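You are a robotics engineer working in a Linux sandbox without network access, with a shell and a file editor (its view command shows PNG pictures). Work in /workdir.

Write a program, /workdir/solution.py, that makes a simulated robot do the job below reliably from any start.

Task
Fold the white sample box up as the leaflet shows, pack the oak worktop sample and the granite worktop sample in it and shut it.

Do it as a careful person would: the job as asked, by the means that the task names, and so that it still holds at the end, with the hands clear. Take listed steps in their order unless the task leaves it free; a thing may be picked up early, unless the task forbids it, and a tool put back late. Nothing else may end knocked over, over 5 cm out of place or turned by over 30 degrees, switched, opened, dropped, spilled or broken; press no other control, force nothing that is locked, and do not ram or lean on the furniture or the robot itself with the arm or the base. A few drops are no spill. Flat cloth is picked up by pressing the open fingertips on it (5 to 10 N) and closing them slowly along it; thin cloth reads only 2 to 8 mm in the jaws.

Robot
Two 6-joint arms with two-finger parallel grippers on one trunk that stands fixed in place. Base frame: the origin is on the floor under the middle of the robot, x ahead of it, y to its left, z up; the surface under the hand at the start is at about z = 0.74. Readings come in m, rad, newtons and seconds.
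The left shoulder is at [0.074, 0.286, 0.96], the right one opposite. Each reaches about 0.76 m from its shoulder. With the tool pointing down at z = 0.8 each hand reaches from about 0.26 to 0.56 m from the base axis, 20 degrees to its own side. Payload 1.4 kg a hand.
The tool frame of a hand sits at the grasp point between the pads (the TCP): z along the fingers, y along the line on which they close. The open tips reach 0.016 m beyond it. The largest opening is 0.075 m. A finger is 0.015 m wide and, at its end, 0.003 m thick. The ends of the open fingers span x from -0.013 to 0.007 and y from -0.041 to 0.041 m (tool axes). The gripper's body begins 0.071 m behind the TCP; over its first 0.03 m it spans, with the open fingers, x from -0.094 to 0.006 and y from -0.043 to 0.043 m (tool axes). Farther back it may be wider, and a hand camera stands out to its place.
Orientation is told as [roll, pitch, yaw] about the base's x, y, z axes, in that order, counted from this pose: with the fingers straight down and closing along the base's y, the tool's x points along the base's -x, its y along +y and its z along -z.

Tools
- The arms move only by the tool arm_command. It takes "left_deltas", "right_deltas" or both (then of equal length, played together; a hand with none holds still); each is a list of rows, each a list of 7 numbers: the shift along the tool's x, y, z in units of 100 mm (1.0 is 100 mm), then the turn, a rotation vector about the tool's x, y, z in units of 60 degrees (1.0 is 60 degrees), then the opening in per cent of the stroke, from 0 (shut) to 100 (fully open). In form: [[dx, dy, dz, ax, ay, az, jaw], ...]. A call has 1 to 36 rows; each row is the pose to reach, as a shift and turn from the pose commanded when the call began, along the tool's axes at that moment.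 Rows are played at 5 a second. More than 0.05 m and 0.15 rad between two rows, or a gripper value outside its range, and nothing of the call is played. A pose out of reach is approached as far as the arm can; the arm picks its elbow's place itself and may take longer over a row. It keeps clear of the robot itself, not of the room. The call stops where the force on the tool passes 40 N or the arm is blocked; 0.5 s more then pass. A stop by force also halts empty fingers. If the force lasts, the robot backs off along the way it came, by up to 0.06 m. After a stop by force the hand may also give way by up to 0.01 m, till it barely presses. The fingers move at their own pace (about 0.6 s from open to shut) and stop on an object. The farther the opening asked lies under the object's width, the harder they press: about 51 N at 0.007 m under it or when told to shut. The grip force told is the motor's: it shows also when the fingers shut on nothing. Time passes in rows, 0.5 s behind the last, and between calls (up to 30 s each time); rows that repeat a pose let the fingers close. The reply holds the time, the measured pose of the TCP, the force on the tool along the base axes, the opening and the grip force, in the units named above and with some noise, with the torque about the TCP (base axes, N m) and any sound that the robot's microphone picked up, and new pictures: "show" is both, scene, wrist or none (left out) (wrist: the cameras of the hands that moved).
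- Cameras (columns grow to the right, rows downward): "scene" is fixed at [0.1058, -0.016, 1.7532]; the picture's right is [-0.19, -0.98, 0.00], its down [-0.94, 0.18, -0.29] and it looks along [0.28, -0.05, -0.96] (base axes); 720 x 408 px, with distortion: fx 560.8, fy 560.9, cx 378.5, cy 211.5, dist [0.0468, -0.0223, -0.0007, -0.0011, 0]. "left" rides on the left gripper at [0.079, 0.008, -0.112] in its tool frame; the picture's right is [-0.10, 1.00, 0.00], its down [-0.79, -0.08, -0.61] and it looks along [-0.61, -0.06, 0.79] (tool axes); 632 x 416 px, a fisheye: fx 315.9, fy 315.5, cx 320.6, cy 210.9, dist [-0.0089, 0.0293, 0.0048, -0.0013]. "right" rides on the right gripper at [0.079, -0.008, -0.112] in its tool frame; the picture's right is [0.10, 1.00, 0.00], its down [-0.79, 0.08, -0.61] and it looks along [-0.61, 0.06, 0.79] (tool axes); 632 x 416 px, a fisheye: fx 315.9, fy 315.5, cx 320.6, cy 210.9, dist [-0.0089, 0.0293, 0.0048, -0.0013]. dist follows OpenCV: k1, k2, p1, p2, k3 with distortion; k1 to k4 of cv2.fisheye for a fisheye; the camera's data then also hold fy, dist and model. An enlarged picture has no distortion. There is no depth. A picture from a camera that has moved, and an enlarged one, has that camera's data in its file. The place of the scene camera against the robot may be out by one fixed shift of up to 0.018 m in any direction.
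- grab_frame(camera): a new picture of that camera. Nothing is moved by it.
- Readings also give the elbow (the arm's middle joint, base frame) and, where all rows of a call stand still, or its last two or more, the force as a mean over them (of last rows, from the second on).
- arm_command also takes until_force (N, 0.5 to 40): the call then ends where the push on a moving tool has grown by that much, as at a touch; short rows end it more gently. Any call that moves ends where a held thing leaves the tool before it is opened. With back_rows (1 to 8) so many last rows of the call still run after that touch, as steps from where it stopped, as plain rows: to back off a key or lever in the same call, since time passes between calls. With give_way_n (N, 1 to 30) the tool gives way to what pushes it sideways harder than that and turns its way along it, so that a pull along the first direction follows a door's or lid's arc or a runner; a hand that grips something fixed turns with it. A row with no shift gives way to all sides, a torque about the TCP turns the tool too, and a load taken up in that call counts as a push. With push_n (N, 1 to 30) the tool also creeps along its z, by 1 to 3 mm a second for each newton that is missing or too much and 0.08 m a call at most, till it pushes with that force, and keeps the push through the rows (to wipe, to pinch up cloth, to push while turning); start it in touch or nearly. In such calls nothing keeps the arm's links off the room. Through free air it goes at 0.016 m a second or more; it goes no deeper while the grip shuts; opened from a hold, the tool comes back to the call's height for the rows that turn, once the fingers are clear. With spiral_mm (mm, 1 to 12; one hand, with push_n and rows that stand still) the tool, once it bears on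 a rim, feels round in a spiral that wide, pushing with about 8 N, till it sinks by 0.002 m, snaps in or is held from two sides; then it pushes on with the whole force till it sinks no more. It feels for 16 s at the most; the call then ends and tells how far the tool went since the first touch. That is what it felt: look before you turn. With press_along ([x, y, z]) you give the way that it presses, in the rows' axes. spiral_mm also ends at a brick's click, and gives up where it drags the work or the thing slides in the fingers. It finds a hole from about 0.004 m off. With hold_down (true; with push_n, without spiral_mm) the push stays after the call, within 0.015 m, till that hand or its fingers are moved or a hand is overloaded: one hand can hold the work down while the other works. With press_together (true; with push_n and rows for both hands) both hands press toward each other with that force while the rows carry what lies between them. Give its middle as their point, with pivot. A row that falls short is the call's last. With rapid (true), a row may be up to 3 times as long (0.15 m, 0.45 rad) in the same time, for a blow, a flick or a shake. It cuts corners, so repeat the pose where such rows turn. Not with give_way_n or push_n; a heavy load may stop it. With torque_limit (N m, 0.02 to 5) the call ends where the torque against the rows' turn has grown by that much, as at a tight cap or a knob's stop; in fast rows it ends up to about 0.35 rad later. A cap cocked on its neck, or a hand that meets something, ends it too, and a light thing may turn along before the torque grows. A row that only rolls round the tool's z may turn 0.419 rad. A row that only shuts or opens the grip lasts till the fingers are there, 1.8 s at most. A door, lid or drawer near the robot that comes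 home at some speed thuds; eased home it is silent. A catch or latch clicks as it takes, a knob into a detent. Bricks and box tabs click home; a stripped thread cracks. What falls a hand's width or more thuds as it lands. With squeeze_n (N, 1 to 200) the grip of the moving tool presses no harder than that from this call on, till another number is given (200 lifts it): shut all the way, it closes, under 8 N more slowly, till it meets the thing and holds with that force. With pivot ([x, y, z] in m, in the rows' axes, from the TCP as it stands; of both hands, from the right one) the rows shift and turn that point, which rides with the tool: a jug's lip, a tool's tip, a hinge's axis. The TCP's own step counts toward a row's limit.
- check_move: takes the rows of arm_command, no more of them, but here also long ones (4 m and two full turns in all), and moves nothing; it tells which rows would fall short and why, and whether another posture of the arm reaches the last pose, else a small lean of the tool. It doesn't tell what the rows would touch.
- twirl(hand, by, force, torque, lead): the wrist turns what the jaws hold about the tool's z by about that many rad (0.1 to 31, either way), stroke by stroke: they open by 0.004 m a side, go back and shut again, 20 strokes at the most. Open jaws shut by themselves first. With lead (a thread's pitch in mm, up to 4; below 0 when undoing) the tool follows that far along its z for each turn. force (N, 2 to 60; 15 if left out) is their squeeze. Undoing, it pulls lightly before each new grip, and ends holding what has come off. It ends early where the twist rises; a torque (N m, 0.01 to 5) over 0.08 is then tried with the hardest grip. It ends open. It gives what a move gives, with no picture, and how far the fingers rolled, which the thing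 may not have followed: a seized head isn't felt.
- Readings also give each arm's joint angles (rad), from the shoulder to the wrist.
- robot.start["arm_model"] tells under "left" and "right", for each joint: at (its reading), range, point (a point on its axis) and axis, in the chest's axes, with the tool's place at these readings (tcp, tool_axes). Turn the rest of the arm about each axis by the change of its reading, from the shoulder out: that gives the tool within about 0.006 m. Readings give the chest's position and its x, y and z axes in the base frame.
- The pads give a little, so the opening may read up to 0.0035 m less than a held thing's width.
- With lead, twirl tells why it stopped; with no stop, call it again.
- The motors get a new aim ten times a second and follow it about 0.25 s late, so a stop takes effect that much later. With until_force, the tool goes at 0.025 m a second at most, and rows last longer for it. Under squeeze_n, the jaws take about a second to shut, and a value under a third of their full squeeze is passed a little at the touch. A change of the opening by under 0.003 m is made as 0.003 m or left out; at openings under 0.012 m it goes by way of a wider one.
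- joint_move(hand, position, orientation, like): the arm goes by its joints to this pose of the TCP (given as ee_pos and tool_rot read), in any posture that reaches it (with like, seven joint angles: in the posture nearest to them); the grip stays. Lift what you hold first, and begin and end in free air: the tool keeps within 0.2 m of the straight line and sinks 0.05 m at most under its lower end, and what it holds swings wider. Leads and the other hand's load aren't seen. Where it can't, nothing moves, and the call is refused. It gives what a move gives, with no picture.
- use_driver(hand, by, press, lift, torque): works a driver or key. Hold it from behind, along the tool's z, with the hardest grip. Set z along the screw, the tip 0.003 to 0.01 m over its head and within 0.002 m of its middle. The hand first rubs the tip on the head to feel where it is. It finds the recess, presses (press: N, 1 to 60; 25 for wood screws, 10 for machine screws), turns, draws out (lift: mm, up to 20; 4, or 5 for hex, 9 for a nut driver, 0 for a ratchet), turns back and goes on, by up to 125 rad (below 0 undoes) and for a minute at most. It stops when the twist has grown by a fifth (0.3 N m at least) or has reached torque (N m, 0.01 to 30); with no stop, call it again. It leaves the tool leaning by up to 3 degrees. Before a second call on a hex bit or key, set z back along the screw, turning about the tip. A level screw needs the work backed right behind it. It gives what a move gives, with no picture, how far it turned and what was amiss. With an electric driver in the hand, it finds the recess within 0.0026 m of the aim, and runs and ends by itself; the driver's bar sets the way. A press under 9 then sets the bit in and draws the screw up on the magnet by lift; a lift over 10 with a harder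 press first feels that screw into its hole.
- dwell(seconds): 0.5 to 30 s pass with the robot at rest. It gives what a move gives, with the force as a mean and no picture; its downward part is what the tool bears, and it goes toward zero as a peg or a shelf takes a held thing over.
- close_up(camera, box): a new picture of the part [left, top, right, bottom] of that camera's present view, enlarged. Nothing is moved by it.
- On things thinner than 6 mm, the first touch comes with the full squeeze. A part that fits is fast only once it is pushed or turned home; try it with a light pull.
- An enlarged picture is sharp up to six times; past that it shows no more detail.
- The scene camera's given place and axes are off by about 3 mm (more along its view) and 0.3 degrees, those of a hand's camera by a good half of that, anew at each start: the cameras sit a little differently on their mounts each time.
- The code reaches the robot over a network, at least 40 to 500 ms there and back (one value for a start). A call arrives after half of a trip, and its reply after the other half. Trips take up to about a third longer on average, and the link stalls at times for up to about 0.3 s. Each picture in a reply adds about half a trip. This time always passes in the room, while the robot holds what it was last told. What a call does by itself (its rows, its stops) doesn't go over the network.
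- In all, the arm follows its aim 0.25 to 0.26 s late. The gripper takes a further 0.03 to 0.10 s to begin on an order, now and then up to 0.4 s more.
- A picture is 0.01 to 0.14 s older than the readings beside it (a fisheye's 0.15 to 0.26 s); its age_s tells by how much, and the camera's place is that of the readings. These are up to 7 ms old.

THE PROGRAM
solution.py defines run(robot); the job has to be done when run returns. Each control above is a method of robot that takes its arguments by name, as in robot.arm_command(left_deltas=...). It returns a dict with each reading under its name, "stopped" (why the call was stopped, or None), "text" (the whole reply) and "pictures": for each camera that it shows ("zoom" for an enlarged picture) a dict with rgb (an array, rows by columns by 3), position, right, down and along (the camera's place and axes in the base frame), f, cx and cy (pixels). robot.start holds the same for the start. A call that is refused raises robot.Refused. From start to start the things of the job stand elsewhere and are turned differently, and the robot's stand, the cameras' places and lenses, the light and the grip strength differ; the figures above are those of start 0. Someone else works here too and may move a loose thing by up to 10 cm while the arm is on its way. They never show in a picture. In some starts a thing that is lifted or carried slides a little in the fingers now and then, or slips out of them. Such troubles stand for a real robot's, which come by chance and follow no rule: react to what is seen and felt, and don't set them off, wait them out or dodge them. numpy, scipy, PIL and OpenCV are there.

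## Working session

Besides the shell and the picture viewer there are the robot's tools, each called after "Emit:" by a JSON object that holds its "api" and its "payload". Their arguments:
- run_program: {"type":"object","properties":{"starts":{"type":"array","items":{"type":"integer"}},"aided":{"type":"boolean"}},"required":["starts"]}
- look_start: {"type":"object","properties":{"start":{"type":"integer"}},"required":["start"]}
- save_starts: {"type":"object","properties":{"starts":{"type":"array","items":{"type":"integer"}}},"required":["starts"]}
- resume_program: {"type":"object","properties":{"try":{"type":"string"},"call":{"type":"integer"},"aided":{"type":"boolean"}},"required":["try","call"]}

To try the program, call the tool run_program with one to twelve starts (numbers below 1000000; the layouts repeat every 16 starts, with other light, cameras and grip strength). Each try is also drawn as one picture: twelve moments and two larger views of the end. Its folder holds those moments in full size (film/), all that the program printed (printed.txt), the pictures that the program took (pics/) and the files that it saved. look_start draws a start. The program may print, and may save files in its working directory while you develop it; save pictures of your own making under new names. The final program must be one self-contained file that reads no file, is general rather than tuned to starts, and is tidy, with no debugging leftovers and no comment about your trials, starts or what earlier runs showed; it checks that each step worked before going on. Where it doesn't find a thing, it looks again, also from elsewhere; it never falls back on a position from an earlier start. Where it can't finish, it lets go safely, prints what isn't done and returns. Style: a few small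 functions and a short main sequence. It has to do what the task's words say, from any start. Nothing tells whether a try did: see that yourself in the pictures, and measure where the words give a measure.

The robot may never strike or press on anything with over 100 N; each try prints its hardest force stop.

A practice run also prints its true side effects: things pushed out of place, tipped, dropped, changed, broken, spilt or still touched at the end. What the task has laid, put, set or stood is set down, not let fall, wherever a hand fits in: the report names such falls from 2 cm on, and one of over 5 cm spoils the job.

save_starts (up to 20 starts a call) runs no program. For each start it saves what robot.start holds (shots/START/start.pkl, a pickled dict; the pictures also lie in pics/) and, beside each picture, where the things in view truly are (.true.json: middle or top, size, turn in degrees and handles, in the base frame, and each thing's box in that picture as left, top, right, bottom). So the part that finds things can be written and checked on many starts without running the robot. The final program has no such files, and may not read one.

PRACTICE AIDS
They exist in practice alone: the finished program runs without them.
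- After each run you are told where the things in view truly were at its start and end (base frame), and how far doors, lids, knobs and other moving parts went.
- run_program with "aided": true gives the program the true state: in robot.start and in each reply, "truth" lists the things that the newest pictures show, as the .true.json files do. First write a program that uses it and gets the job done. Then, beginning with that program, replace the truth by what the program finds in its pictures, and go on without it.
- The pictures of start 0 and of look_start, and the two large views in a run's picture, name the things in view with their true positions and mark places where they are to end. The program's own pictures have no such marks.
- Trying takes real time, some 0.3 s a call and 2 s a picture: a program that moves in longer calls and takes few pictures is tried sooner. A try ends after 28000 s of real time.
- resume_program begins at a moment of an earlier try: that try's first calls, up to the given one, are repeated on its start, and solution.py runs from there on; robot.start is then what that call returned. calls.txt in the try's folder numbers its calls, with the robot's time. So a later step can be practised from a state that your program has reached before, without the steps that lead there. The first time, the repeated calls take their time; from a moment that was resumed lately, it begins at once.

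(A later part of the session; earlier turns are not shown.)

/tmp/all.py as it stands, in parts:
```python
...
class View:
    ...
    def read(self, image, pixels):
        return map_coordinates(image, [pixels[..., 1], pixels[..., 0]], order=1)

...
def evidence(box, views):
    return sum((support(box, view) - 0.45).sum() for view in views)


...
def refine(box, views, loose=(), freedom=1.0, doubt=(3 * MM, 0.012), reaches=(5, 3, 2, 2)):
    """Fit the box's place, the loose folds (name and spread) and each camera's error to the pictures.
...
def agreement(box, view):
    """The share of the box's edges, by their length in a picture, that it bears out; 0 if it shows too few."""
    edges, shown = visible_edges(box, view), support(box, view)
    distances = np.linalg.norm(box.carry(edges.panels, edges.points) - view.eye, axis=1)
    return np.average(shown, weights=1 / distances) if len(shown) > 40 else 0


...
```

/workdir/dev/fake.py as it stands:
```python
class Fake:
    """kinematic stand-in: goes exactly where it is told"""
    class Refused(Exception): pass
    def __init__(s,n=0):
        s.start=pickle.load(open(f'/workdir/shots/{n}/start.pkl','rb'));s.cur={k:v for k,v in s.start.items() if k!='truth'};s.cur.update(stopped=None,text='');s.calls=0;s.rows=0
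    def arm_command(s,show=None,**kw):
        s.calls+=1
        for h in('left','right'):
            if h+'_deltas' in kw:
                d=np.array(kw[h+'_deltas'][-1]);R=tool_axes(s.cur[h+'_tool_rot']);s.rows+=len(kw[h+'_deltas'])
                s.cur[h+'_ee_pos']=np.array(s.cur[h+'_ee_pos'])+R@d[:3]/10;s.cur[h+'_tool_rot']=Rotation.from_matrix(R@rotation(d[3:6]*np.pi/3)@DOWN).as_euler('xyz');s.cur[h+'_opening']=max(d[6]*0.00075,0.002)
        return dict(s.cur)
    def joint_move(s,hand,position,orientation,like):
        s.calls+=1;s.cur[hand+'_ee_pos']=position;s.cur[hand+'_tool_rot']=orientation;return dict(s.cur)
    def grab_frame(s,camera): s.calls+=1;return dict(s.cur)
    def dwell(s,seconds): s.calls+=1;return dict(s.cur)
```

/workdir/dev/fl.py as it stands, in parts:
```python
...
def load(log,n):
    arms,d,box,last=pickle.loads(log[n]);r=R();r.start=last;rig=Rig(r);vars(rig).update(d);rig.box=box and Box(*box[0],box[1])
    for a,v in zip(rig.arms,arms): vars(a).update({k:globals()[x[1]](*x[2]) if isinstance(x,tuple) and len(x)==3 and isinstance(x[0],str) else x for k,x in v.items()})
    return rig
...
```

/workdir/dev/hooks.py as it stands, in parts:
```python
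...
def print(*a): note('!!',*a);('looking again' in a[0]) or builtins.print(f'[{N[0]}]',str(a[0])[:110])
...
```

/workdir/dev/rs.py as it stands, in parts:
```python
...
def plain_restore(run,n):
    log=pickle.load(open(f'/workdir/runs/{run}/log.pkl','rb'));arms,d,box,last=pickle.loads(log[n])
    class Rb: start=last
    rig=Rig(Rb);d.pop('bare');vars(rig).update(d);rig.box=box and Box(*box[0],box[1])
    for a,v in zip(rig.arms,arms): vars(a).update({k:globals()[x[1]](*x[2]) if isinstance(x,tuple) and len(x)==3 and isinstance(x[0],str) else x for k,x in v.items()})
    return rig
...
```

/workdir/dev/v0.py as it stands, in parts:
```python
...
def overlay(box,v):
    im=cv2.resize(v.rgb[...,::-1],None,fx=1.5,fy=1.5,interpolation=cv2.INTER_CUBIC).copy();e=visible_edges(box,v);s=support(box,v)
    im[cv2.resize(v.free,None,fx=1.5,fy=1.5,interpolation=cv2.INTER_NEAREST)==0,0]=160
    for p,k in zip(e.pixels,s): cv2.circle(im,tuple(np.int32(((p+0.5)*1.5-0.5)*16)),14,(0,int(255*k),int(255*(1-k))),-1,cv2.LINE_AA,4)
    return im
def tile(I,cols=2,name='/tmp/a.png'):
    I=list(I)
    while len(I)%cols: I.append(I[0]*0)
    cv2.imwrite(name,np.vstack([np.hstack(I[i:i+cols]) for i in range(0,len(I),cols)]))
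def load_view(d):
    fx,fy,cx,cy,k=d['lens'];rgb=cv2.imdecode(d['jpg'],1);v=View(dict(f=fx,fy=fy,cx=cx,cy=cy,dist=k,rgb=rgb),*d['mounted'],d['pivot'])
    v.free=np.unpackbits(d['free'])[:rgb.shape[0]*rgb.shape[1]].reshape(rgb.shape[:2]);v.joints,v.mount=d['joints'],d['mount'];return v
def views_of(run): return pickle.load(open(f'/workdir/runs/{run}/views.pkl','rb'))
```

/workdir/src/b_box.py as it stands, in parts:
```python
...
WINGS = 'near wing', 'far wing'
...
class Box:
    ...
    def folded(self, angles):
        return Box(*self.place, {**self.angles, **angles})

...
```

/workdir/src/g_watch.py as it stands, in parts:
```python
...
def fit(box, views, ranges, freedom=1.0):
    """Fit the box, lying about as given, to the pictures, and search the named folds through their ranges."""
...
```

```bash
cd /workdir; cat src/j_lid.py src/z_main.py
```

```text
# ------------------------------------------------------------------- the lid

def hold_floor(rig, busy):
    park(rig.lid_arm)
    hold(rig.front_arm, [(0, 10, 3), (0, -10, 3)], 14, -1, (45, 38, 52), busy)


def lift_lid(rig, goal=60):
    """Lift the flat lid by a wing, far enough for the fingers to get under it afterwards."""
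    arm, rest = rig.lid_arm, 0.6 * (goal - 22)
    shapes = [rig.box.folded({'back': angle}) for angle in (*np.linspace(0, goal, 5), rest)]
    option = choose(option for name, s in (('near wing', -1), ('far wing', 1)) for option in grip_options(
        arm, shapes, name, [(113 * s, 238)], (-s, 0), [skew * s for skew in (35, 50, 20, 60)],
        lambda skew, flip: abs(abs(skew) - 40) / 100))
    hold_floor(rig, sweep(option))
    pose = take(option, {}, 34)
    there = [pose({'back': angle}).but(push=rig.box.way(0, -sin(angle), cos(angle)))
             for angle in np.linspace(0, goal, 9)[1:]]
    back = [pose({'back': angle}) for angle in np.linspace(goal, rest, 5)[1:]]
    arm.move(*there, there[-1].but(push=1.3 * there[-1].push, rows=3), *back, *letting_go(back[-1], 30))
    lift_off(rig.front_arm)


def push_goal(box, back, lid, heading, spin, gap=0):
    """The pose in which the shut fingertips push the lid from behind, or wait a gap short of it."""
    point, axes = box.folded({'back': back, 'lid': lid}).on('lid', 0, 247.7, -1.4 - gap)
    lean, way = np.interp(back + lid, (40, 90, 180), (72, 62, 30)), box.way(sin(heading), -cos(heading), 0)
    R = frame(way * sin(lean) - UP * cos(lean), box.way(-cos(heading), -sin(heading), 0))
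    R = R @ about(UP, spin * box.lid_side)
    return Goal(point, R, 0, 2 * axes[:, 2] * (gap == 0), 3, leading(R, axes[:, 2]))


def plan_push(rig, path):
    clouds = [obstacles(rig, {'back': back, 'lid': lid}) for back, lid in path]
    return choose(Option(rig.lid_arm, choice, abs(choice[0] - 20) / 100,
                         [(push_goal(rig.box, *folds, *choice), points) for folds, points in zip(path, clouds)])
                  for choice in itertools.product((20, 0, 35), (0, 90, 180, 270)))


def push_lid(rig, option, path):
    """Push the lid through pairs of angles of the back and the lid."""
    arm = option.arm
    travel(arm, push_goal(rig.box, *path[0], *option.choice, 15).moved(rig.box.way(0, 0.06, 0)))
    goals = [push_goal(rig.box, *folds, *option.choice) for folds in path[1:]]
    arm.move(push_goal(rig.box, *path[0], *option.choice, 15), *goals, goals[-1].but(rows=2))


def raise_back(rig):
    """Push the back wall upright against the ears, and ease it off again."""
    path = [(rig.box.angles['back'], rig.box.angles['lid']), (50, 0), (70, 0), (91, 8)]
    option = plan_push(rig, path)
    hold_floor(rig, sweep(option))
    push_lid(rig, option, path)
    clear = push_goal(rig.box, 36, 0, *option.choice, 10)
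    option.arm.move(push_goal(rig.box, 70, 0, *option.choice).but(push=None), clear,
                    clear.moved(rig.box.way(0, 0.05, 0)))
    lift_off(rig.front_arm)


def fork_goal(arm, lid, force=0, reach=60, rise=0, opening=None):
    """The pose with one fingertip on the lid and the other behind the back wall, which it keeps upright."""
    box = arm.rig.box
    point, axes = box.folded({'back': 90, 'lid': lid}).on('lid', 0, 125.7 + reach, -1.4)
    span = point - box.at(0, 78.6, 38 + rise)
    opening = min(OPEN, opening or np.linalg.norm(span) / MM)
    across = box.way(1, 0, 0) * np.sign(box.way(1, 0, 0) @ arm.aim.R[:, 0])
    z = np.cross(across, span)
    R = frame(-np.sign(z[2]) * z, across)
    return Goal(point, R, opening, 2.5 * axes[:, 2] - box.way(0, force, 0), 4, finger(R, span, opening))


def straddle_back(arm):
    """Open the fingers on the half-shut lid so that one of them gets behind the back wall."""
    arm.move(fork_goal(arm, 50, 0, 100, 48, 20))
    for reach in (56, 48, 40):
        arm.move(fork_goal(arm, 54, 0, reach, 34, OPEN), Goal(rows=2), fork_goal(arm, 56, 0, reach, 8, OPEN),
                 fork_goal(arm, 56, opening=OPEN), fork_goal(arm, 56))
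        if arm.pose(finger(arm.aim.R, -UP, arm.opening()))[0][2] < TABLE + 0.048:
            return
    raise Setback('the finger did not get behind the back wall')


def tuck_flap(pusher, guide):
    """Bring the lid down with one hand while the other steers its flap in behind the front wall."""
    box = pusher.rig.box

    def flap(angle, gap=0):
        return box.folded({'back': 90, 'lid': 56, 'flap': angle}).on('flap', 0, 298.7, -1.4 - gap)[0]

    start = box.angles['flap']
    near = flap(start, 12)
    guide.move(Goal(box.at(0, -78, 54), rows=3, tip=TIP), Goal(box.at(0, -115, 70)),
               Goal(near - box.way(0, 0.03, 0)), Goal(near))
    stages = [(56, flap(start), 0), (56, flap((start + 90) / 2), 1.5), (56, flap(90), 3),
              (56, flap(104), 4), (64, box.at(0, -54, 80), 4), (72, box.at(0, -56, 67), 4),
              (80, box.at(0, -58, 59), 4), (85, box.at(0, -62, 58), 3), (86, box.at(0, -76, 60), 0)]
    for part in (stages[:4], *([stage] for stage in stages[4:])):
        pusher.rig.play({
            pusher: pusher.rows(*(fork_goal(pusher, lid, force) for lid, _, force in part)),
            guide: guide.rows(*(Goal(point, push=box.way(0, force, 0), rows=4) for _, point, force in part))})
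    if pusher.pose(pusher.aim.tip)[0][2] > TABLE + 0.066:
        raise Setback('the lid did not come down')


def hold_front(arm, busy):
    """Press on the narrow top of the front wall, aiming further in if the fingers slip off it."""
    for y in (-74, -70, -66):
        hold(arm, [(0, y, 52)], 10, -1, (50,), busy, spins=(90, 270))
        if arm.pose(arm.aim.tip)[0][2] > TABLE + 0.044:
            return
        lift_off(arm)
    raise Setback('the fingers slipped off the front wall')


def shut_lid(rig):
    """Push the lid over, tuck its flap in and press it home."""
    pusher, guide, angles = rig.lid_arm, rig.front_arm, rig.box.angles
    lid = min(angles['lid'], 42)
    path = [(angles['back'], angles['lid'])] + [(back, lid) for back in (50, 70, 90) if back > angles['back']]
    path += [(90, (lid + 42) / 2), (90, 42)]
    option = plan_push(rig, path)
    park(pusher)
    hold_front(guide, sweep(option))
    push_lid(rig, option, path)
    straddle_back(pusher)
    tuck_flap(pusher, guide)
    box = rig.box
    guide.move(Goal(box.at(0, -110, 75)), Goal(box.at(0, -90, 100)), Goal(box.at(0, -50, 88)),
               Goal(box.at(0, -50, 72), rows=3), Goal(box.at(0, -52, 52), push=-4 * UP, rows=6),
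               Goal(push=-12 * UP, rows=4))
    start = pusher.relax()
    pusher.move(start.moved(box.way(0, 5, 10) * MM).but(jaw=OPEN), start.up(0.06))
    start = guide.relax()
    guide.move(start.but(rows=6), start.up(0.01).but(rows=6), start.up(0.08))


# ------------------------------------------------------------------- the job

def ensure(rig, what, done, action, check, tries=4):
    """Repeat an action till a look shows that it has worked. If that takes long, every other look is from the side."""
    for attempt in range(tries):
        if done():
            return
        try:
            action()
        except Setback as setback:
            print(f'{what}: {setback}; looking again')
            let_go(rig)
        rig.sidelong = attempt in range(tries // 3 + 1, tries, 2)
        check()
        rig.sidelong = False
    if not done():
        raise Unfinished(f'could not {what}')


def slide_box(rig):
    """Grip a standing side and slide the box to the work place."""
    def way():
        return [rig.box.shifted((work_place(rig).place - rig.box.place) * share) for share in np.linspace(0, 1, 4)]

    sides = [(name, PANELS[name].outward[0]) for name in ('near side', 'far side') if rig.box.angles[name] > 70]
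    option = choose(option for (name, s), arm in itertools.product(sides, rig.arms)
                    for option in grip_options(arm, way(), name, [(122 * s, y) for y in (30, 0, 50, -30)], (-s, 0)))
    park(option.arm.other)
    take(option, {}, 38)
    path = [grip_goal(shape, *option.choice).but(rows=4) for shape in way()[1:]]
    option.arm.move(*path, Goal(rows=2))
    if option.arm.opening() > 1:
        rig.box = way()[-1]
    option.arm.move(*letting_go(path[-1]))


def drag_blank(rig):
    """Press on the blank, which has no side to grip yet, and drag it a little towards or away from the robot."""
    arm = rig.arms[int(rig.box.at(0, 60, 0)[1] < 0)]
    way = np.array([np.sign(work_place(rig).place[0] - rig.box.place[0]), 0, 0])
    park(arm.other)
    hold(arm, [(-30, 60, 3), (-50, 60, 3), (-50, 20, 3)], 16, arm.side * rig.box.lid_side)
    arm.move(arm.aim.moved(0.032 * way).but(push=arm.aim.push + 6 * way, rows=10), Goal(push=arm.aim.push, rows=3))
    lift_off(arm)
    inspect(rig, {})


def has_standing_side(box):
    return max(box.angles['near side'], box.angles['far side']) > 74


def tidy_up(rig):
    """Clear the samples out of the way and bring the box to the work place, once it can be gripped."""
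    def placed():
        x, y, yaw = rig.box.place - work_place(rig).place
        return np.hypot(x, y) < 0.014 and abs(yaw) < 4.5

    if not has_standing_side(rig.box):
        return
    for name in list(rig.samples):
        ensure(rig, f'move the {name} sample aside', lambda: not in_the_way(rig, rig.samples[name]),
               lambda: carry_sample(rig, name, side_spots), lambda: find_samples(rig, [name]))
    ensure(rig, 'slide the box within reach', placed, lambda: slide_box(rig), lambda: inspect(rig, {}))


NUDGES = 0, -0.025, 0.025, -0.045, 0.045


def at_work_place(rig, action):
    """Do an action with the box at the work place or, if it cannot be reached there, a little off it."""
    for _ in NUDGES:
        tidy_up(rig)
        try:
            return action()
        except OutOfReach as failure:
            rig.nudge = NUDGES[(NUDGES.index(rig.nudge) + 1) % len(NUDGES)]
            if not isinstance(failure, NoWay):
                raise
        let_go(rig)
        if not has_standing_side(rig.box):
            drag_blank(rig)
    raise NoWay('no way to reach it')


def fold(rig, what, action, least, ranges, *expected, tries=4, slack=0):
    """Repeat an action till the folds have their least angles; ranges tell what the folds may come to.

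    Folds that come within the slack of these angles get three more tries and then pass.
    """
    def repeat(short, tries):
        ensure(rig, what, lambda: all(rig.box.angles[name] >= angle - short for name, angle in least.items()),
               lambda: at_work_place(rig, action), lambda: inspect(rig, ranges, *expected), tries)

    rig.nudge = 0
    repeat(slack, tries)
    with contextlib.suppress(Unfinished):
        repeat(0, 3)
    repeat(slack, tries)


def fold_up(rig, name):
    fold(rig, f'fold the {name} up', lambda: lever(rig, name), {name: CREASES[name.split()[-1]].least},
         {name: (0, 110)}, *({name: angle} for angle in (15, 35, 60, 85)), tries=20, slack=6)


def fold_sides(rig):
    """Begin with the side that is easier to reach where the box happens to lie."""
    def trouble(where):
        try:
            return plan_stroke(rig, f'{where} side', 0).cost - rig.box.angles[f'{where} side']
        except NoWay:
            return np.inf

    def stand_up(name):
        with contextlib.suppress(NoWay):
            if rig.box.angles[name] > 36:
                return press_side(rig, name)
        lever(rig, name)

    for where in sorted(('near', 'far'), key=trouble):
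        side, ears = f'{where} side', (f'{where} front ear', f'{where} back ear')
        fold_up(rig, side)
        fold(rig, f'stand the {side} upright', lambda: stand_up(side), {side: 85},
             {side: (10, 100), **dict.fromkeys(ears, (-36, 4))}, {side: 88, **dict.fromkeys(ears, -16)},
             tries=7, slack=8)


def fold_ears(rig, end):
    for name in (f'near {end} ear', f'far {end} ear'):
        fold(rig, f'fold the {name} in', lambda: fold_ear(rig, name), {name: 79},
             {name: (-30, 110)}, {name: 87}, slack=9)


def fold_front(rig):
    def rolled():
        return rig.box.angles['front'] > 74

    def roll():
        if not rolled():
            fold_ears(rig, 'front')
            fold(rig, 'raise the front wall', lambda: crease_front(rig), {'front': 33, 'top': 33},
                 {'front': (0, 70), 'top': (0, 72)}, CURLED, tries=6)
        at_work_place(rig, lambda: (lock_front if rolled() else roll_front)(rig))

    def look():
        inspect(rig, {'front': (10, 94), 'top': (10, 94)}, LOCKED, SPRUNG, CURLED)
        if rolled():
            rig.box = rig.box.folded(LOCKED)
        else:
            inspect(rig, {'inner': (0, 80), 'near front ear': (-30, 110), 'far front ear': (-30, 110)})

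    ensure(rig, 'roll the front wall over and lock it', lambda: rig.clicked and rolled(), roll, look, 6)


def fold_lid_edges(rig):
    """Fold the wings and the flap, then once more any wing that the work beside it has bent back."""
    def fold_edge(name):
        rig.near_wing_due = name == 'near wing'
        fold_up(rig, name)
        rig.near_wing_due = False

    for name in (*WINGS, 'flap'):
        fold_edge(name)
    inspect(rig, dict.fromkeys(WINGS, (40, 100)))
    for name in WINGS:
        if rig.box.angles[name] < 84:
            fold_edge(name)


def fold_box(rig):
    fold_sides(rig)
    fold_front(rig)
    fold_ears(rig, 'back')
    fold_lid_edges(rig)
    ranges = {'back': (0, 70), 'lid': (-4, 30)}
    fold(rig, 'lift the lid', lambda: lift_lid(rig), {'back': 14}, ranges, {'back': 19})
    fold(rig, 'raise the back wall', lambda: raise_back(rig), {'back': 28}, ranges, {'back': 35})


def pack_samples(rig):
    def carry(name):
        at_work_place(rig, lambda: carry_sample(rig, name, box_spots))

    for name in ('oak', 'granite'):
        ensure(rig, f'pack the {name} sample', lambda: name in rig.packed, lambda: carry(name),
               lambda: check_packing(rig, name), 6)


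def shut_box(rig):
    """Shut the lid till it is seen to stay down and to hide the oak, as an open box has much the same outline."""
    def shut():
        return rig.box.angles['back'] > 74 and rig.box.angles['back'] + rig.box.angles['lid'] > 172

    def look():
        ranges, sprung = {'back': (10, 80), 'lid': (0, 80), 'flap': (-10, 100)}, {'back': 50, 'lid': 43, 'flap': 68}
        view = inspect(rig, {**ranges, 'back': (10, 94), 'lid': (0, 100)}, sprung, SHUT)
        if rig.box.angles['back'] > 74 and not shut():
            rig.box = rig.box.folded(SHUT)
            view = inspect(rig, {'lid': (60, 100)})
        inside = np.linalg.norm(PLAN - rig.box.centre[:2], axis=2) < 0.11
        if shut() and spot_sample('oak', view, inside, rig.box.folded(sprung))[0] > 0.55:
            rig.box = rig.box.folded(sprung)
            inspect(rig, ranges)

    ensure(rig, 'shut the lid', shut, lambda: at_work_place(rig, lambda: shut_lid(rig)), look, 6)


def run(robot):
    rig = Rig(robot)
    try:
        survey(rig)
        find_samples(rig, ('oak', 'granite'))
        fold_box(rig)
        pack_samples(rig)
        shut_box(rig)
        print('The box is folded, packed and shut.')
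    except (Unfinished, Setback) as trouble:
        print(f'Not finished: {trouble}.')
        let_go(rig)
    with contextlib.suppress(Setback):
        park(*rig.arms)
```

```bash
cd /workdir; ls -t dev | head -8; cat dev/v0.py; cat dev/$(ls -t dev | grep '\.py$' | head -1); cat dev/$(ls -t dev | grep '\.py$' | sed -n 2p)
```

```text
h3.py
rs.py
good_160.py
h2.py
p2.py
blk2.py
t2.py
p1.py
import pickle,numpy as np,sys,time,glob
for f in sorted(glob.glob('/workdir/src/[a-z]_*.py')): exec(compile(open(f).read(),f,'exec'))
np.set_printoptions(precision=1, suppress=True, linewidth=200)
OLD=dict(ls='near side',rs='far side',lfe='near front ear',rfe='far front ear',lbe='near back ear',rbe='far back ear',lw='near wing',rw='far wing')
def overlay(box,v):
    im=cv2.resize(v.rgb[...,::-1],None,fx=1.5,fy=1.5,interpolation=cv2.INTER_CUBIC).copy();e=visible_edges(box,v);s=support(box,v)
    im[cv2.resize(v.free,None,fx=1.5,fy=1.5,interpolation=cv2.INTER_NEAREST)==0,0]=160
    for p,k in zip(e.pixels,s): cv2.circle(im,tuple(np.int32(((p+0.5)*1.5-0.5)*16)),14,(0,int(255*k),int(255*(1-k))),-1,cv2.LINE_AA,4)
    return im
def tile(I,cols=2,name='/tmp/a.png'):
    I=list(I)
    while len(I)%cols: I.append(I[0]*0)
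    cv2.imwrite(name,np.vstack([np.hstack(I[i:i+cols]) for i in range(0,len(I),cols)]))
def load_view(d):
    fx,fy,cx,cy,k=d['lens'];rgb=cv2.imdecode(d['jpg'],1);v=View(dict(f=fx,fy=fy,cx=cx,cy=cy,dist=k,rgb=rgb),*d['mounted'],d['pivot'])
    v.free=np.unpackbits(d['free'])[:rgb.shape[0]*rgb.shape[1]].reshape(rgb.shape[:2]);v.joints,v.mount=d['joints'],d['mount'];return v
def views_of(run): return pickle.load(open(f'/workdir/runs/{run}/views.pkl','rb'))
CANDS=[('160_start41',265),('160_start46',219),('160_start55',271),('160_start44',236)];WATCH=('reach_under_front',);ASSIST=False
_run=run
def run(robot):
    global FROM
    def gap(c):
        l=pickle.loads(pickle.load(open(f'/workdir/runs/{c[0]}/log.pkl','rb'))[c[1]])[3]
        return np.abs(np.array(l['right_ee_pos'])-robot.start['right_ee_pos']).sum()+np.abs(np.array(l['left_ee_pos'])-robot.start['left_ee_pos']).sum()
    FROM=min(CANDS,key=gap);_run(robot)
def main(rig):
    crease_front(rig);peek(rig)
exec(open('v0.py').read());exec(open('fake.py').read())
import pickle,glob,re
def plain_restore(run,n):
    log=pickle.load(open(f'/workdir/runs/{run}/log.pkl','rb'));arms,d,box,last=pickle.loads(log[n])
    class Rb: start=last
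    rig=Rig(Rb);d.pop('bare');vars(rig).update(d);rig.box=box and Box(*box[0],box[1])
    for a,v in zip(rig.arms,arms): vars(a).update({k:globals()[x[1]](*x[2]) if isinstance(x,tuple) and len(x)==3 and isinstance(x[0],str) else x for k,x in v.items()})
    return rig
np.set_printoptions(precision=1,suppress=True,linewidth=200)
if __name__=='__main__':
  for run,n in (('160_start41',272),('160_start42',216),('160_start44',243),('160_start45',226),('160_start46',226),('160_start55',278)):
    for k in (n-1,n):
        rig=plain_restore(run,k);a=rig.front_arm;B=rig.box;p,R=a.pose();t=p+R@finger(R,-UP,a.opening())
        print(run,k,'tip',B.axes.T@(t-B.centre)*1e3,'F',B.axes.T@rig.last[a.name+'_force'],'z',B.axes.T@R[:,2],'x',B.axes.T@R[:,0],'palm',((PALM_CORNERS@R.T+p)[:,2].min()-TABLE)*1e3,'q',a.joints().round(2), 'fix',a.fix[:3]*1e3)
```

```bash
cd /workdir; cat src/c_see.py | sed -n 1,276p
```

```text
# -------------------------------------------------------------------- seeing

FINGER = np.array([[-14, -1, 18], [8, -1, 18], [-14, 6, 18], [8, 6, 18], [9, -1, -71], [9, 27, -71],
                   [9, 28, -52], [-80, -1, -71], [-80, 27, -71], [-45, -1, -35]]) * MM


class View:
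    """A picture of a hand camera, with the camera's place and what the hands hide."""

    def __init__(self, picture, position, axes, pivot, hands=()):
        self.lens = picture['f'], picture['fy'], picture['cx'], picture['cy'], picture['dist']
        self.rgb, self.pivot, self.mounted = picture['rgb'], pivot, (position, axes)
        self.correct(np.zeros(6))
        light = np.log(cv2.GaussianBlur(self.rgb.astype('f4'), (0, 0), 0.9) + 12)
        self.brightness, self.chroma = light[..., 1], light[..., 2] - light[..., 0]
        whiteness = light[..., 2] - 0.55 * light[..., 0]
        self.slope = np.gradient(whiteness)[::-1]
        self.free = np.zeros(self.chroma.shape, np.uint8)
        self.free[3:-3, 3:-3] = 1
        for points in hands:
            cv2.fillConvexPoly(self.free, cv2.convexHull(np.int32(self.project(points))), 0)

    def correct(self, error):
        """Put the camera off its reckoned place by a shift and a turn about the hand."""
        position, axes = self.mounted
        turn = rotation(error[3:])
        self.error, self.axes = error, turn @ axes
        self.eye = turn @ (position - self.pivot) + self.pivot + error[:3]

    def project(self, points):
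        fx, fy, cx, cy, k = self.lens
        x, y, z = np.moveaxis((points - self.eye) @ self.axes, -1, 0)
        r = np.hypot(x, y) + 1e-12
        t = np.minimum(np.arctan2(r, z), 1.6)
        scale = t * np.polyval([*k[3::-1], 1], t * t) / r
        return np.stack([x * scale * fx + cx, y * scale * fy + cy], -1)

    def read(self, image, pixels):
        return map_coordinates(image, [pixels[..., 1], pixels[..., 0]], order=1)

    def sees(self, pixels):
        return self.read(self.free.astype('f4'), pixels) > 0.99

    def contrast(self, pixels, normals, reach):
        """Offsets along the normals, and how sharply the whiteness falls at each."""
        offsets = np.arange(-reach, reach + 0.1, 0.5)
        line = pixels[:, None] + normals[:, None] * offsets[:, None]
        fall = -sum(self.read(self.slope[i], line) * normals[:, i, None] for i in (0, 1))
        return offsets, fall * self.sees(line)


Edges = namedtuple('Edges', 'panels points pixels normals')
CLEAR_EDGE = 0.05


def visible_edges(box, view):
    """Points where white card should end in the picture, at a cut edge or against the table."""
    R, p = box.frames()
    middle = box.carry(RIM_PANEL, RIM)
    outward, face = np.einsum('nij,nj->ni', R[RIM_PANEL], RIM_NORMAL), R[RIM_PANEL, :, 2]
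    distance = np.linalg.norm(view.eye - middle, axis=1, keepdims=True)
    sight, pixel = (view.eye - middle) / distance, distance / view.lens[0]
    nearer = np.sign((face * sight).sum(1, keepdims=True))
    facing = (outward * sight).sum(1, keepdims=True)
    across = np.cross(np.cross(outward, face), sight)
    length = np.linalg.norm(across, axis=1, keepdims=True)
    across *= np.sign((across * (outward - (facing > 0) * nearer * face)).sum(1, keepdims=True)) / length
    probe = across * (CARD / 2 * MM + 2.5 * pixel)
    targets = np.vstack([middle, middle - probe, middle + probe, middle + across * MM])
    depth = box.depths(view.eye, targets).reshape(len(p), 4, -1)
    depth[RIM_PANEL, 0, np.arange(len(RIM))] = np.inf
    front, inside, outside, beside = depth.min(0)
    shown = (front > 1 - 0.5 * MM / distance[:, 0]) & (length[:, 0] > 0.35)
    cut = RIM_CUT & (facing * CARD * MM > 0.9 * pixel)[:, 0]
    near = shown & np.isfinite(inside) & (cut | np.isinf(outside) & np.isinf(beside))
    far = shown & np.isfinite(outside) & cut
    half = np.where(RIM_CUT[:, None], nearer * UP, np.einsum('nji,nj->ni', R[RIM_PANEL], across)) * CARD / 2 * MM
    panels = np.r_[RIM_PANEL[near], RIM_PANEL[far]]
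    points = np.vstack([(RIM + half)[near], (RIM - half)[far]])
    world = box.carry(panels, points)
    pixels = view.project(world)
    along = np.cross(outward, face)
    tangent = unit(view.project(world + np.vstack([along[near], along[far]]) * MM) - pixels)
    normals = tangent[:, ::-1] * [1, -1]
    darker = view.project(world + np.vstack([across[near], -across[far]]) * MM) - pixels
    normals *= np.sign((darker * normals).sum(1, keepdims=True))
    keep = view.sees(pixels + 3 * normals) & view.sees(pixels - 3 * normals)
    return Edges(panels[keep], points[keep], pixels[keep], normals[keep])


def support(box, view):
    """For each edge point that should be seen, from 0 to 1, whether the picture shows it."""
    edges = visible_edges(box, view)
    return np.clip(view.contrast(edges.pixels, edges.normals, 1)[1].max(1) / CLEAR_EDGE, 0, 1)


def evidence(box, views):
    return sum((support(box, view) - 0.45).sum() for view in views)


def slide(box, view):
    """The small shift and turn on the table that lays most edges on those of the picture."""
    edges = visible_edges(box, view)
    offsets, fall = view.contrast(edges.pixels, edges.normals, 40)
    shown = maximum_filter1d(np.clip(fall / CLEAR_EDGE, 0, 1), 5, axis=1)
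    steps = np.diag([2 * MM, 2 * MM, 0.7])
    moves = np.array([((view.project(box.shifted(step).carry(edges.panels, edges.points)) - edges.pixels)
                       * edges.normals).sum(1) for step in steps])
    trials = np.array(list(itertools.product(range(-8, 9), repeat=3)))
    index = np.clip(np.round(2 * (trials @ moves - offsets[0])), 0, len(offsets) - 1).astype(int)
    score = shown[np.arange(len(shown)), index].sum(1) - 0.03 * (trials ** 2).sum(1)
    return trials[score.argmax()] @ steps


def match_edges(box, view, reach):
    """The edges that the picture shows nearby, moved to where it shows them."""
    edges = visible_edges(box, view)
    offsets, fall = view.contrast(edges.pixels, edges.normals, reach + 1)
    peak = (fall[:, 1:-1] > fall[:, :-2]) & (fall[:, 1:-1] >= fall[:, 2:])
    worth = peak * np.minimum(fall[:, 1:-1], 2 * CLEAR_EDGE) * (1 - 0.5 * (offsets[1:-1] / reach) ** 2)
    k, rows = worth.argmax(1) + 1, np.arange(len(fall))
    before, here, after = fall[rows, k - 1], fall[rows, k], fall[rows, k + 1]
    offset = offsets[k] + 0.25 * (before - after) / np.minimum(before - 2 * here + after, -1e-9)
    found = Edges(edges.panels, edges.points, edges.pixels + offset[:, None] * edges.normals, edges.normals)
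    return Edges(*(column[worth.max(1) > 0.4 * CLEAR_EDGE] for column in found))


def refine(box, views, loose=(), freedom=1.0, doubt=(3 * MM, 0.012), reaches=(5, 3, 2, 2)):
    """Fit the box's place, the loose folds (name and spread) and each camera's error to the pictures.

    Returns the box and the information matrix of the fit, cameras last.
    """
    start, own, names = box, 3 + len(loose), [name for name, _ in loose]
    spread = np.r_[np.array([0.02, 0.02, 6]) * freedom + 1e-7, [degrees for _, degrees in loose],
                   np.tile(np.repeat(doubt, 3), len(views))]
    x = np.r_[np.zeros(own), np.concatenate([view.error for view in views])] / spread

    def apply(x):
        value = x * spread
        for view, error in zip(views, value[own:].reshape(-1, 6)):
            view.correct(error)
        return start.shifted(value[:3]).folded({n: start.angles[n] + v for n, v in zip(names, value[3:])})

    def misses(x):
        trial = apply(x)
        return np.concatenate([((view.project(trial.carry(e.panels, e.points)) - e.pixels) * e.normals).sum(1)
                               for view, e in zip(views, matches)])

    for reach in reaches:
        matches = [match_edges(apply(x), view, reach) for view in views]
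        miss = misses(x)
        J = np.stack([(misses(x + 1e-3 * step) - miss) / 1e-3 for step in np.eye(len(x))], 1)
        change, scale = np.zeros(len(x)), max(0.7, reach / 4)
        for _ in range(6):
            weight = 0.15 / (scale ** 2 + (miss + J @ change) ** 2)
            information = J.T @ (J * weight[:, None]) + np.eye(len(x))
            change = -np.linalg.solve(information, J.T @ (weight * miss) + x)
        x = x + change
    return apply(x), information / np.outer(spread, spread)


def unfold(box, views, ranges):
    """Try the folds through their ranges, one after another, for the best evidence."""
    for name in list(ranges) * min(len(ranges), 2):
        trials = [box.folded({name: angle}) for angle in np.arange(ranges[name][0], ranges[name][1] + 1, 2.0)]
        box = max(trials, key=lambda trial: evidence(trial, views))
    return box


CELL = 4 * MM
PLAN = np.stack(np.meshgrid(np.arange(0.06, 0.86, CELL), np.arange(-0.72, 0.72, CELL), indexing='ij'), -1)
Ground = namedtuple('Ground', 'seen paler brighter grain')


def ground(view, height=0.0):
    """The picture laid on the table's plan, its colour and brightness taken against the wood's."""
    pixels = view.project(np.dstack([PLAN, np.full(PLAN.shape[:2], TABLE + height)]))
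    seen = view.sees(pixels) & (np.linalg.norm(PLAN - view.eye[:2], axis=2) < 2 * (view.eye[2] - TABLE))
    detail = np.abs(view.brightness - cv2.medianBlur(view.brightness, 5))
    chroma, brightness, grain = (view.read(image, pixels) for image in (view.chroma, view.brightness, detail))
    usable = seen & (brightness > np.percentile(brightness[seen], 80) - 0.6)
    wood = usable & (chroma < np.percentile(chroma[usable], 20) + 0.12)
    return Ground(seen, chroma - np.median(chroma[wood]), brightness - np.median(brightness[wood]), grain)


def ramp(value, low, high):
    return np.clip((value - low) / (high - low), 0, 1)


def matches(feature, seen, silhouette, yaws):
    """Places (score, x, y, yaw) where a shape is filled with the feature and its surround is not."""
    image, found = np.float32((feature - 0.5) * seen), []
    for yaw in yaws:
        shape = silhouette(yaw)
        ring = cv2.dilate(shape, np.ones((9, 9))) - shape
        score = cv2.filter2D(image, -1, shape / shape.sum() - ring / ring.sum(), borderType=cv2.BORDER_CONSTANT)
        found.append((score.max(), *PLAN[np.unravel_index(score.argmax(), score.shape)], yaw))
    return sorted(found, reverse=True)


def box_silhouette(box, eye, yaw):
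    """The box turned to this yaw, as it covers the table round its middle when seen from the eye."""
    turned = Box(*box.place[:2], yaw, box.angles)
    R, p = turned.frames()
    shape = np.zeros((201, 201), np.float32)
    for k, panel in enumerate(PANELS.values()):
        points = np.array(panel.outline) * MM @ R[k, :, :2].T + p[k]
        flat = eye + (points - eye) * (eye[2] - TABLE) / np.maximum(eye[2] - points[:, 2:], 0.05)
        cv2.fillPoly(shape, [np.int32(np.round((flat - box.centre)[:, 1::-1] / CELL + 100))], 1)
    return shape


def locate(box, view, yaws):
    """Look for the box all over a picture; returns a few likely places, the best first."""
    table = ground(view)
    card = ramp(table.paler, 0.08, 0.22) * ramp(table.brighter, -0.6, -0.3)
    likely = []
    for _, *place in matches(card, table.seen, lambda yaw: box_silhouette(box, view.eye, yaw), yaws):
        if len(likely) < 4 and all(cos(place[2] - other.place[2]) < cos(8) for other in likely):
            likely.append(Box(*place, box.angles))
    return likely


SAMPLE = np.array([100, 52, 20]) * MM


def sample_silhouette(yaw):
    x, y, _ = np.moveaxis(np.dstack([*np.mgrid[-20:21, -20:21], np.zeros((41, 41))]) * CELL @ about(UP, yaw), -1, 0)
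    return np.float32(ramp(SAMPLE[0] / 2 - abs(x), -CELL, CELL / 2) * ramp(SAMPLE[1] / 2 - abs(y), -CELL, CELL / 2))


def spot_sample(name, view, allowed, box):
    """The score and the place (x, y, yaw) of what looks most like the sample, on the table or in the box."""
    height = 0.6 * SAMPLE[2]
    table, near = ground(view, height), np.linalg.norm(PLAN - box.centre[:2], axis=2) < 0.35
    card = np.full(near.shape, np.inf)
    card[near] = box.depths(view.eye, np.c_[PLAN[near], np.full(near.sum(), TABLE + height)]).min(0)
    if name == 'oak':
        feature = ramp(0.15 * np.isfinite(card) - table.paler, 0.05, 0.2) * ramp(table.brighter, -1.5, -1.1)
    else:
        paler, brighter, grain = (cv2.blur(image, (3, 3)) for image in table[1:])
        feature = ramp(paler, 0.05, 0.2) * ramp(-brighter, 0.0, 0.25) * ramp(grain, 0.012, 0.03)
    score, *place = matches(feature, table.seen & allowed & (card > 1), sample_silhouette, range(0, 180, 3))[0]
    return score, np.array(place)


def table_side(view, side, box):
    """The y at which the table ends on one side; what stands beyond may be higher."""
    table, y = ground(view), PLAN[0, :, 1] * side
    seen = table.seen & (PLAN[..., 0] > box.centre[0])
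    wood = seen & (table.paler < 0.13) & (table.brighter > -0.45)
    return side * y[(y > 0.42) & (wood.sum(0) < np.maximum(10, 0.4 * seen.sum(0)))].min(initial=y.max())


def table_limits(views, box):
    """The x of the table's near edge, and the x and the span in y of the leaflet's foot."""
    flat = np.dstack([PLAN - box.centre[:2], np.zeros(PLAN.shape[:2])]) @ box.axes
    covered = cv2.dilate(np.uint8(panel_at(flat) >= 0), np.ones((5, 5))) > 0
    tables = [ground(view) for view in views]
    seen = sum(t.seen & ~covered for t in tables)
    bare = sum(t.seen & ~covered & (t.paler < 0.13) & (t.brighter > -0.5) for t in tables)
    x, y = PLAN[:, 0, 0], PLAN[0, :, 1]
    middle = abs(y) < 0.45
    off = (seen[:, middle].sum(1) > 30) & (2 * bare[:, middle].sum(1) < seen[:, middle].sum(1))
    edge = x[off & (x < box.centre[0])].max(initial=0.1)
    pale = np.uint8((2 * bare < seen) & (x[:, None] > box.centre[0]))
    _, labels, stats, _ = cv2.connectedComponentsWithStats(cv2.morphologyEx(pale, cv2.MORPH_OPEN, np.ones((7, 7))))
    widths = [(stats[k, cv2.CC_STAT_WIDTH], k) for k in np.unique(labels[:, abs(y - box.centre[1]) < 0.15])[1:]]
    if not widths:
        return edge, (x[-1], 0, 0)
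    leaflet = labels == max(widths)[1]
    foot = x[leaflet.any(1)].min()
    span = y[leaflet[x < foot + 0.06].any(0)]
    return edge, (foot, min(span.min(), span.max() - 0.42), max(span.max(), span.min() + 0.42))
```

```bash
cd /workdir/dev; cat > w1.py <<'EOF'
exec(open('rs.py').read().split("if __name__")[0])
import sys
def gain(box,views):
    box=fit(box.folded(dict.fromkeys(WINGS,90)),views,{})
    return max(evidence(box.folded({w:a}),views) for w in WINGS for a in range(-24,21,2))-evidence(box,views),box
for run in sorted(glob.glob('/workdir/runs/16[04]_start*')):
    r=run.split('/')[-1]
    log=pickle.load(open(run+'/log.pkl','rb'))
    V=views_of(r)
    n=max(log) if isinstance(log,dict) else len(log)-1
    rig=plain_restore(r,n)
    keys=list(V) if isinstance(V,dict) else range(len(V))
    views=[load_view(V[k]) for k in keys[-2:]]
    g,b=gain(rig.box,views)
    print(r,round(g,1),[round(agreement(b,v),2) for v in views],round(b.angles['back']),round(b.angles['lid']),flush=True)
EOF
python w1.py
```

```text
160_start41 -29.6 [np.float64(0.9), np.float64(0.86)] 84 93
160_start42 -24.1 [np.float64(0.8), np.float64(0.57)] 86 91
160_start43 -13.2 [np.float64(0.94), np.float64(0.79)] 83 95
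160_start44 -24.3 [np.float64(0.92), np.float64(0.98)] 82 97
160_start45 -19.2 [np.float64(0.86), np.float64(0.9)] 82 95
160_start46 -36.8 [np.float64(0.89), np.float64(0.85)] 84 92
160_start47 -44.5 [np.float64(0.9), np.float64(0.69)] 82 95
160_start49 1.5 [np.float64(0.81), np.float64(0.69)] 83 96
160_start50 -15.6 [np.float64(0.88), np.float64(0.9)] 84 99
160_start51 -33.2 [np.float64(0.85), np.float64(0.66)] 83 94
160_start54 -14.3 [np.float64(0.83), np.float64(0.86)] 82 95
160_start55 -8.7 [np.float64(0.83), np.float64(0.55)] 98 92
164_start64 45.8 [np.float64(0.75), np.float64(0.86)] 88 90
164_start65 -13.9 [np.float64(0.75), np.float64(0.72)] 84 93
164_start66 -8.8 [np.float64(0.88), np.float64(0.85)] 84 100
164_start68 -25.1 [np.float64(0.86), np.float64(0.89)] 82 95
164_start69 24.9 [np.float64(0.48), np.float64(0.8)] 85 93
164_start70 -30.2 [np.float64(0.84), np.float64(0.71)] 81 96
164_start72 -20.3 [np.float64(0.9), np.float64(0.69)] 82 96
164_start74 -12.7 [np.float64(0.84), np.float64(0.63)] 83 100
164_start76 -28.8 [np.float64(0.85), np.float64(0.99)] 83 94
164_start77 -18.7 [np.float64(0.92), np.float64(0.86)] 82 96
164_start78 -1.0 [np.float64(0.33), np.float64(0.33)] 22 -7
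164_start79 -24.3 [np.float64(0.86), np.float64(0.82)] 82 96
```

```bash
cd /workdir/dev; cat > w2.py <<'EOF'
exec(open('rs.py').read().split("if __name__")[0])
I=[]
for r in ('164_start69','160_start49','164_start64'):
    run='/workdir/runs/'+r
    log=pickle.load(open(run+'/log.pkl','rb'));V=views_of(r)
    n=max(log) if isinstance(log,dict) else len(log)-1
    rig=plain_restore(r,n)
    keys=list(V) if isinstance(V,dict) else range(len(V))
    views=[load_view(V[k]) for k in keys[-2:]]
    print(r,rig.box.place,{k:round(v) for k,v in rig.box.angles.items()})
    box=fit(rig.box.folded(dict.fromkeys(WINGS,90)),views,{})
    print(box.place,max((evidence(box.folded({w:a}),views)-evidence(box,views),w,a) for w in WINGS for a in range(-24,21,2)))
    I+=[cv2.resize(overlay(box,v),None,fx=0.7,fy=0.7,interpolation=cv2.INTER_AREA) for v in views]
tile(I)
EOF
python w2.py
```

```text
164_start69 [ 0.4 -0.   3.3] {'floor': 0, 'front': 90, 'top': 90, 'inner': 90, 'back': 83, 'lid': 95, 'flap': 62, 'near side': 90, 'near front ear': 90, 'near back ear': 88, 'near wing': 85, 'far side': 90, 'far front ear': 90, 'far back ear': 87, 'far wing': 87}
[ 0.4 -0.   4. ] (np.float64(24.891009561107523), 'near wing', -22)
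160_start49 [ 0.4 -0.   2.2] {'floor': 0, 'front': 90, 'top': 90, 'inner': 90, 'back': 84, 'lid': 96, 'flap': 57, 'near side': 90, 'near front ear': 90, 'near back ear': 88, 'near wing': 91, 'far side': 90, 'far front ear': 90, 'far back ear': 88, 'far wing': 89}
[ 0.4 -0.   2.2] (np.float64(1.4647365299411774), 'near wing', 14)
164_start64 [ 0.3 -0.   1.8] {'floor': 0, 'front': 90, 'top': 90, 'inner': 90, 'back': 88, 'lid': 90, 'flap': 64, 'near side': 90, 'near front ear': 90, 'near back ear': 88, 'near wing': 87, 'far side': 90, 'far front ear': 90, 'far back ear': 87, 'far wing': 69}
[ 0.3 -0.   1.8] (np.float64(45.7850789776204), 'far wing', -16)
```

View /tmp/a.png

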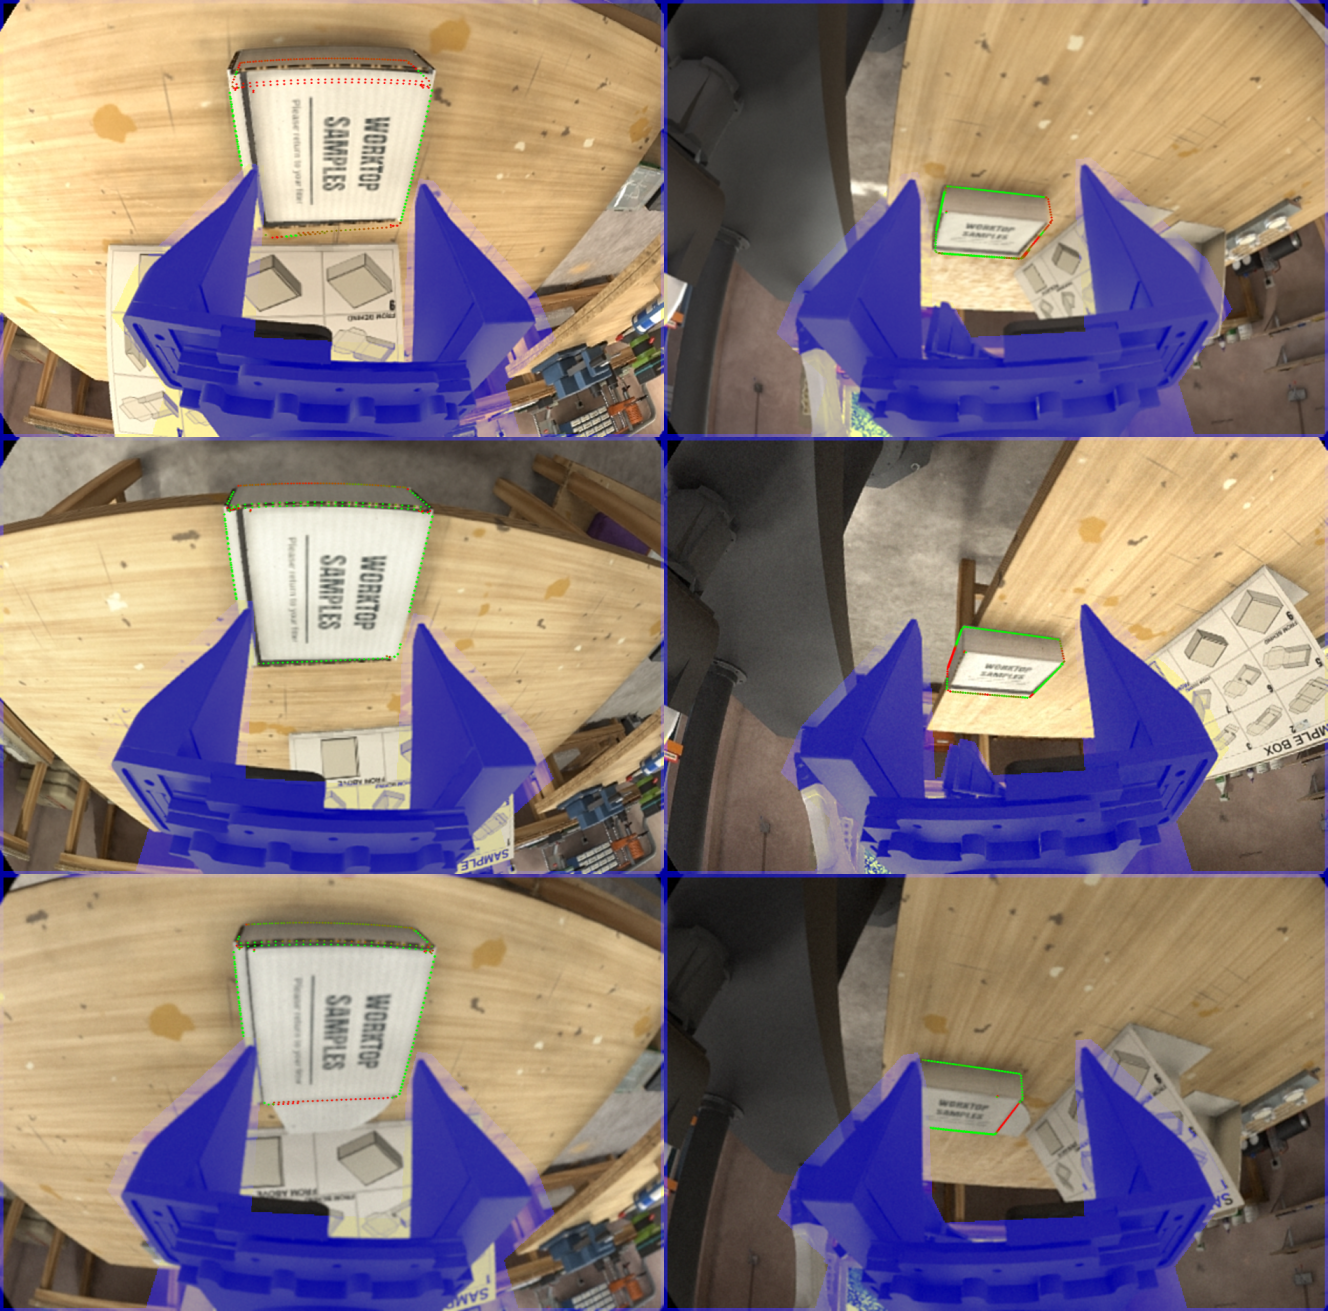

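```bash
cd /workdir/dev; cat > w1.py <<'EOF'
exec(open('rs.py').read().split("if __name__")[0])
import sys
def gain(box,views):
    box=refine(box.folded(dict.fromkeys(WINGS,90)),views)[0]
    return max(evidence(box.folded({w:a}),views) for w in WINGS for a in range(-24,21,2))-evidence(box,views),box
for run in sorted(glob.glob('/workdir/runs/16[04]_start*')):
    r=run.split('/')[-1]
    log=pickle.load(open(run+'/log.pkl','rb'))
    V=views_of(r)
    n=max(log) if isinstance(log,dict) else len(log)-1
    rig=plain_restore(r,n)
    keys=list(V) if isinstance(V,dict) else range(len(V))
    views=[load_view(V[k]) for k in keys[-2:]]
    g,b=gain(rig.box,views)
    print(r,round(g,1),[round(float(agreement(b,v)),2) for v in views],round(b.angles['back']),round(b.angles['lid']),flush=True)
EOF
python w1.py; grep -n "= inspect(\|inspect(rig.*)\[" ../src/*.py
```

```text
160_start41 -27.2 [0.9, 0.86] 84 93
160_start42 -23.6 [0.8, 0.57] 87 91
160_start43 -12.0 [0.94, 0.79] 83 95
160_start44 -23.9 [0.92, 0.98] 82 97
160_start45 -23.1 [0.86, 0.9] 82 95
160_start46 -36.1 [0.89, 0.85] 84 92
160_start47 -20.0 [0.9, 0.74] 82 95
160_start49 1.7 [0.81, 0.69] 84 96
160_start50 -14.2 [0.89, 0.89] 84 98
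160_start51 -36.2 [0.84, 0.66] 83 94
160_start54 -5.1 [0.84, 0.85] 83 94
160_start55 -3.0 [0.84, 0.65] 98 92
164_start64 44.8 [0.76, 0.86] 88 90
164_start65 -12.6 [0.77, 0.71] 84 93
164_start66 -7.5 [0.88, 0.85] 84 100
164_start68 -21.1 [0.87, 0.89] 83 94
164_start69 -24.3 [0.87, 0.77] 83 95
164_start70 -28.5 [0.84, 0.7] 81 96
164_start72 -14.8 [0.9, 0.7] 83 96
164_start74 3.7 [0.83, 0.74] 83 100
164_start76 -28.1 [0.85, 0.99] 84 93
164_start77 -14.7 [0.92, 0.86] 83 96
164_start78 47.3 [0.29, 0.3] 24 -6
164_start79 -23.5 [0.86, 0.82] 82 96
../src/z_main.py:196:        view = inspect(rig, {**ranges, 'back': (10, 94), 'lid': (0, 100)}, sprung, SHUT)
../src/z_main.py:199:            view = inspect(rig, {'lid': (60, 100)})
```

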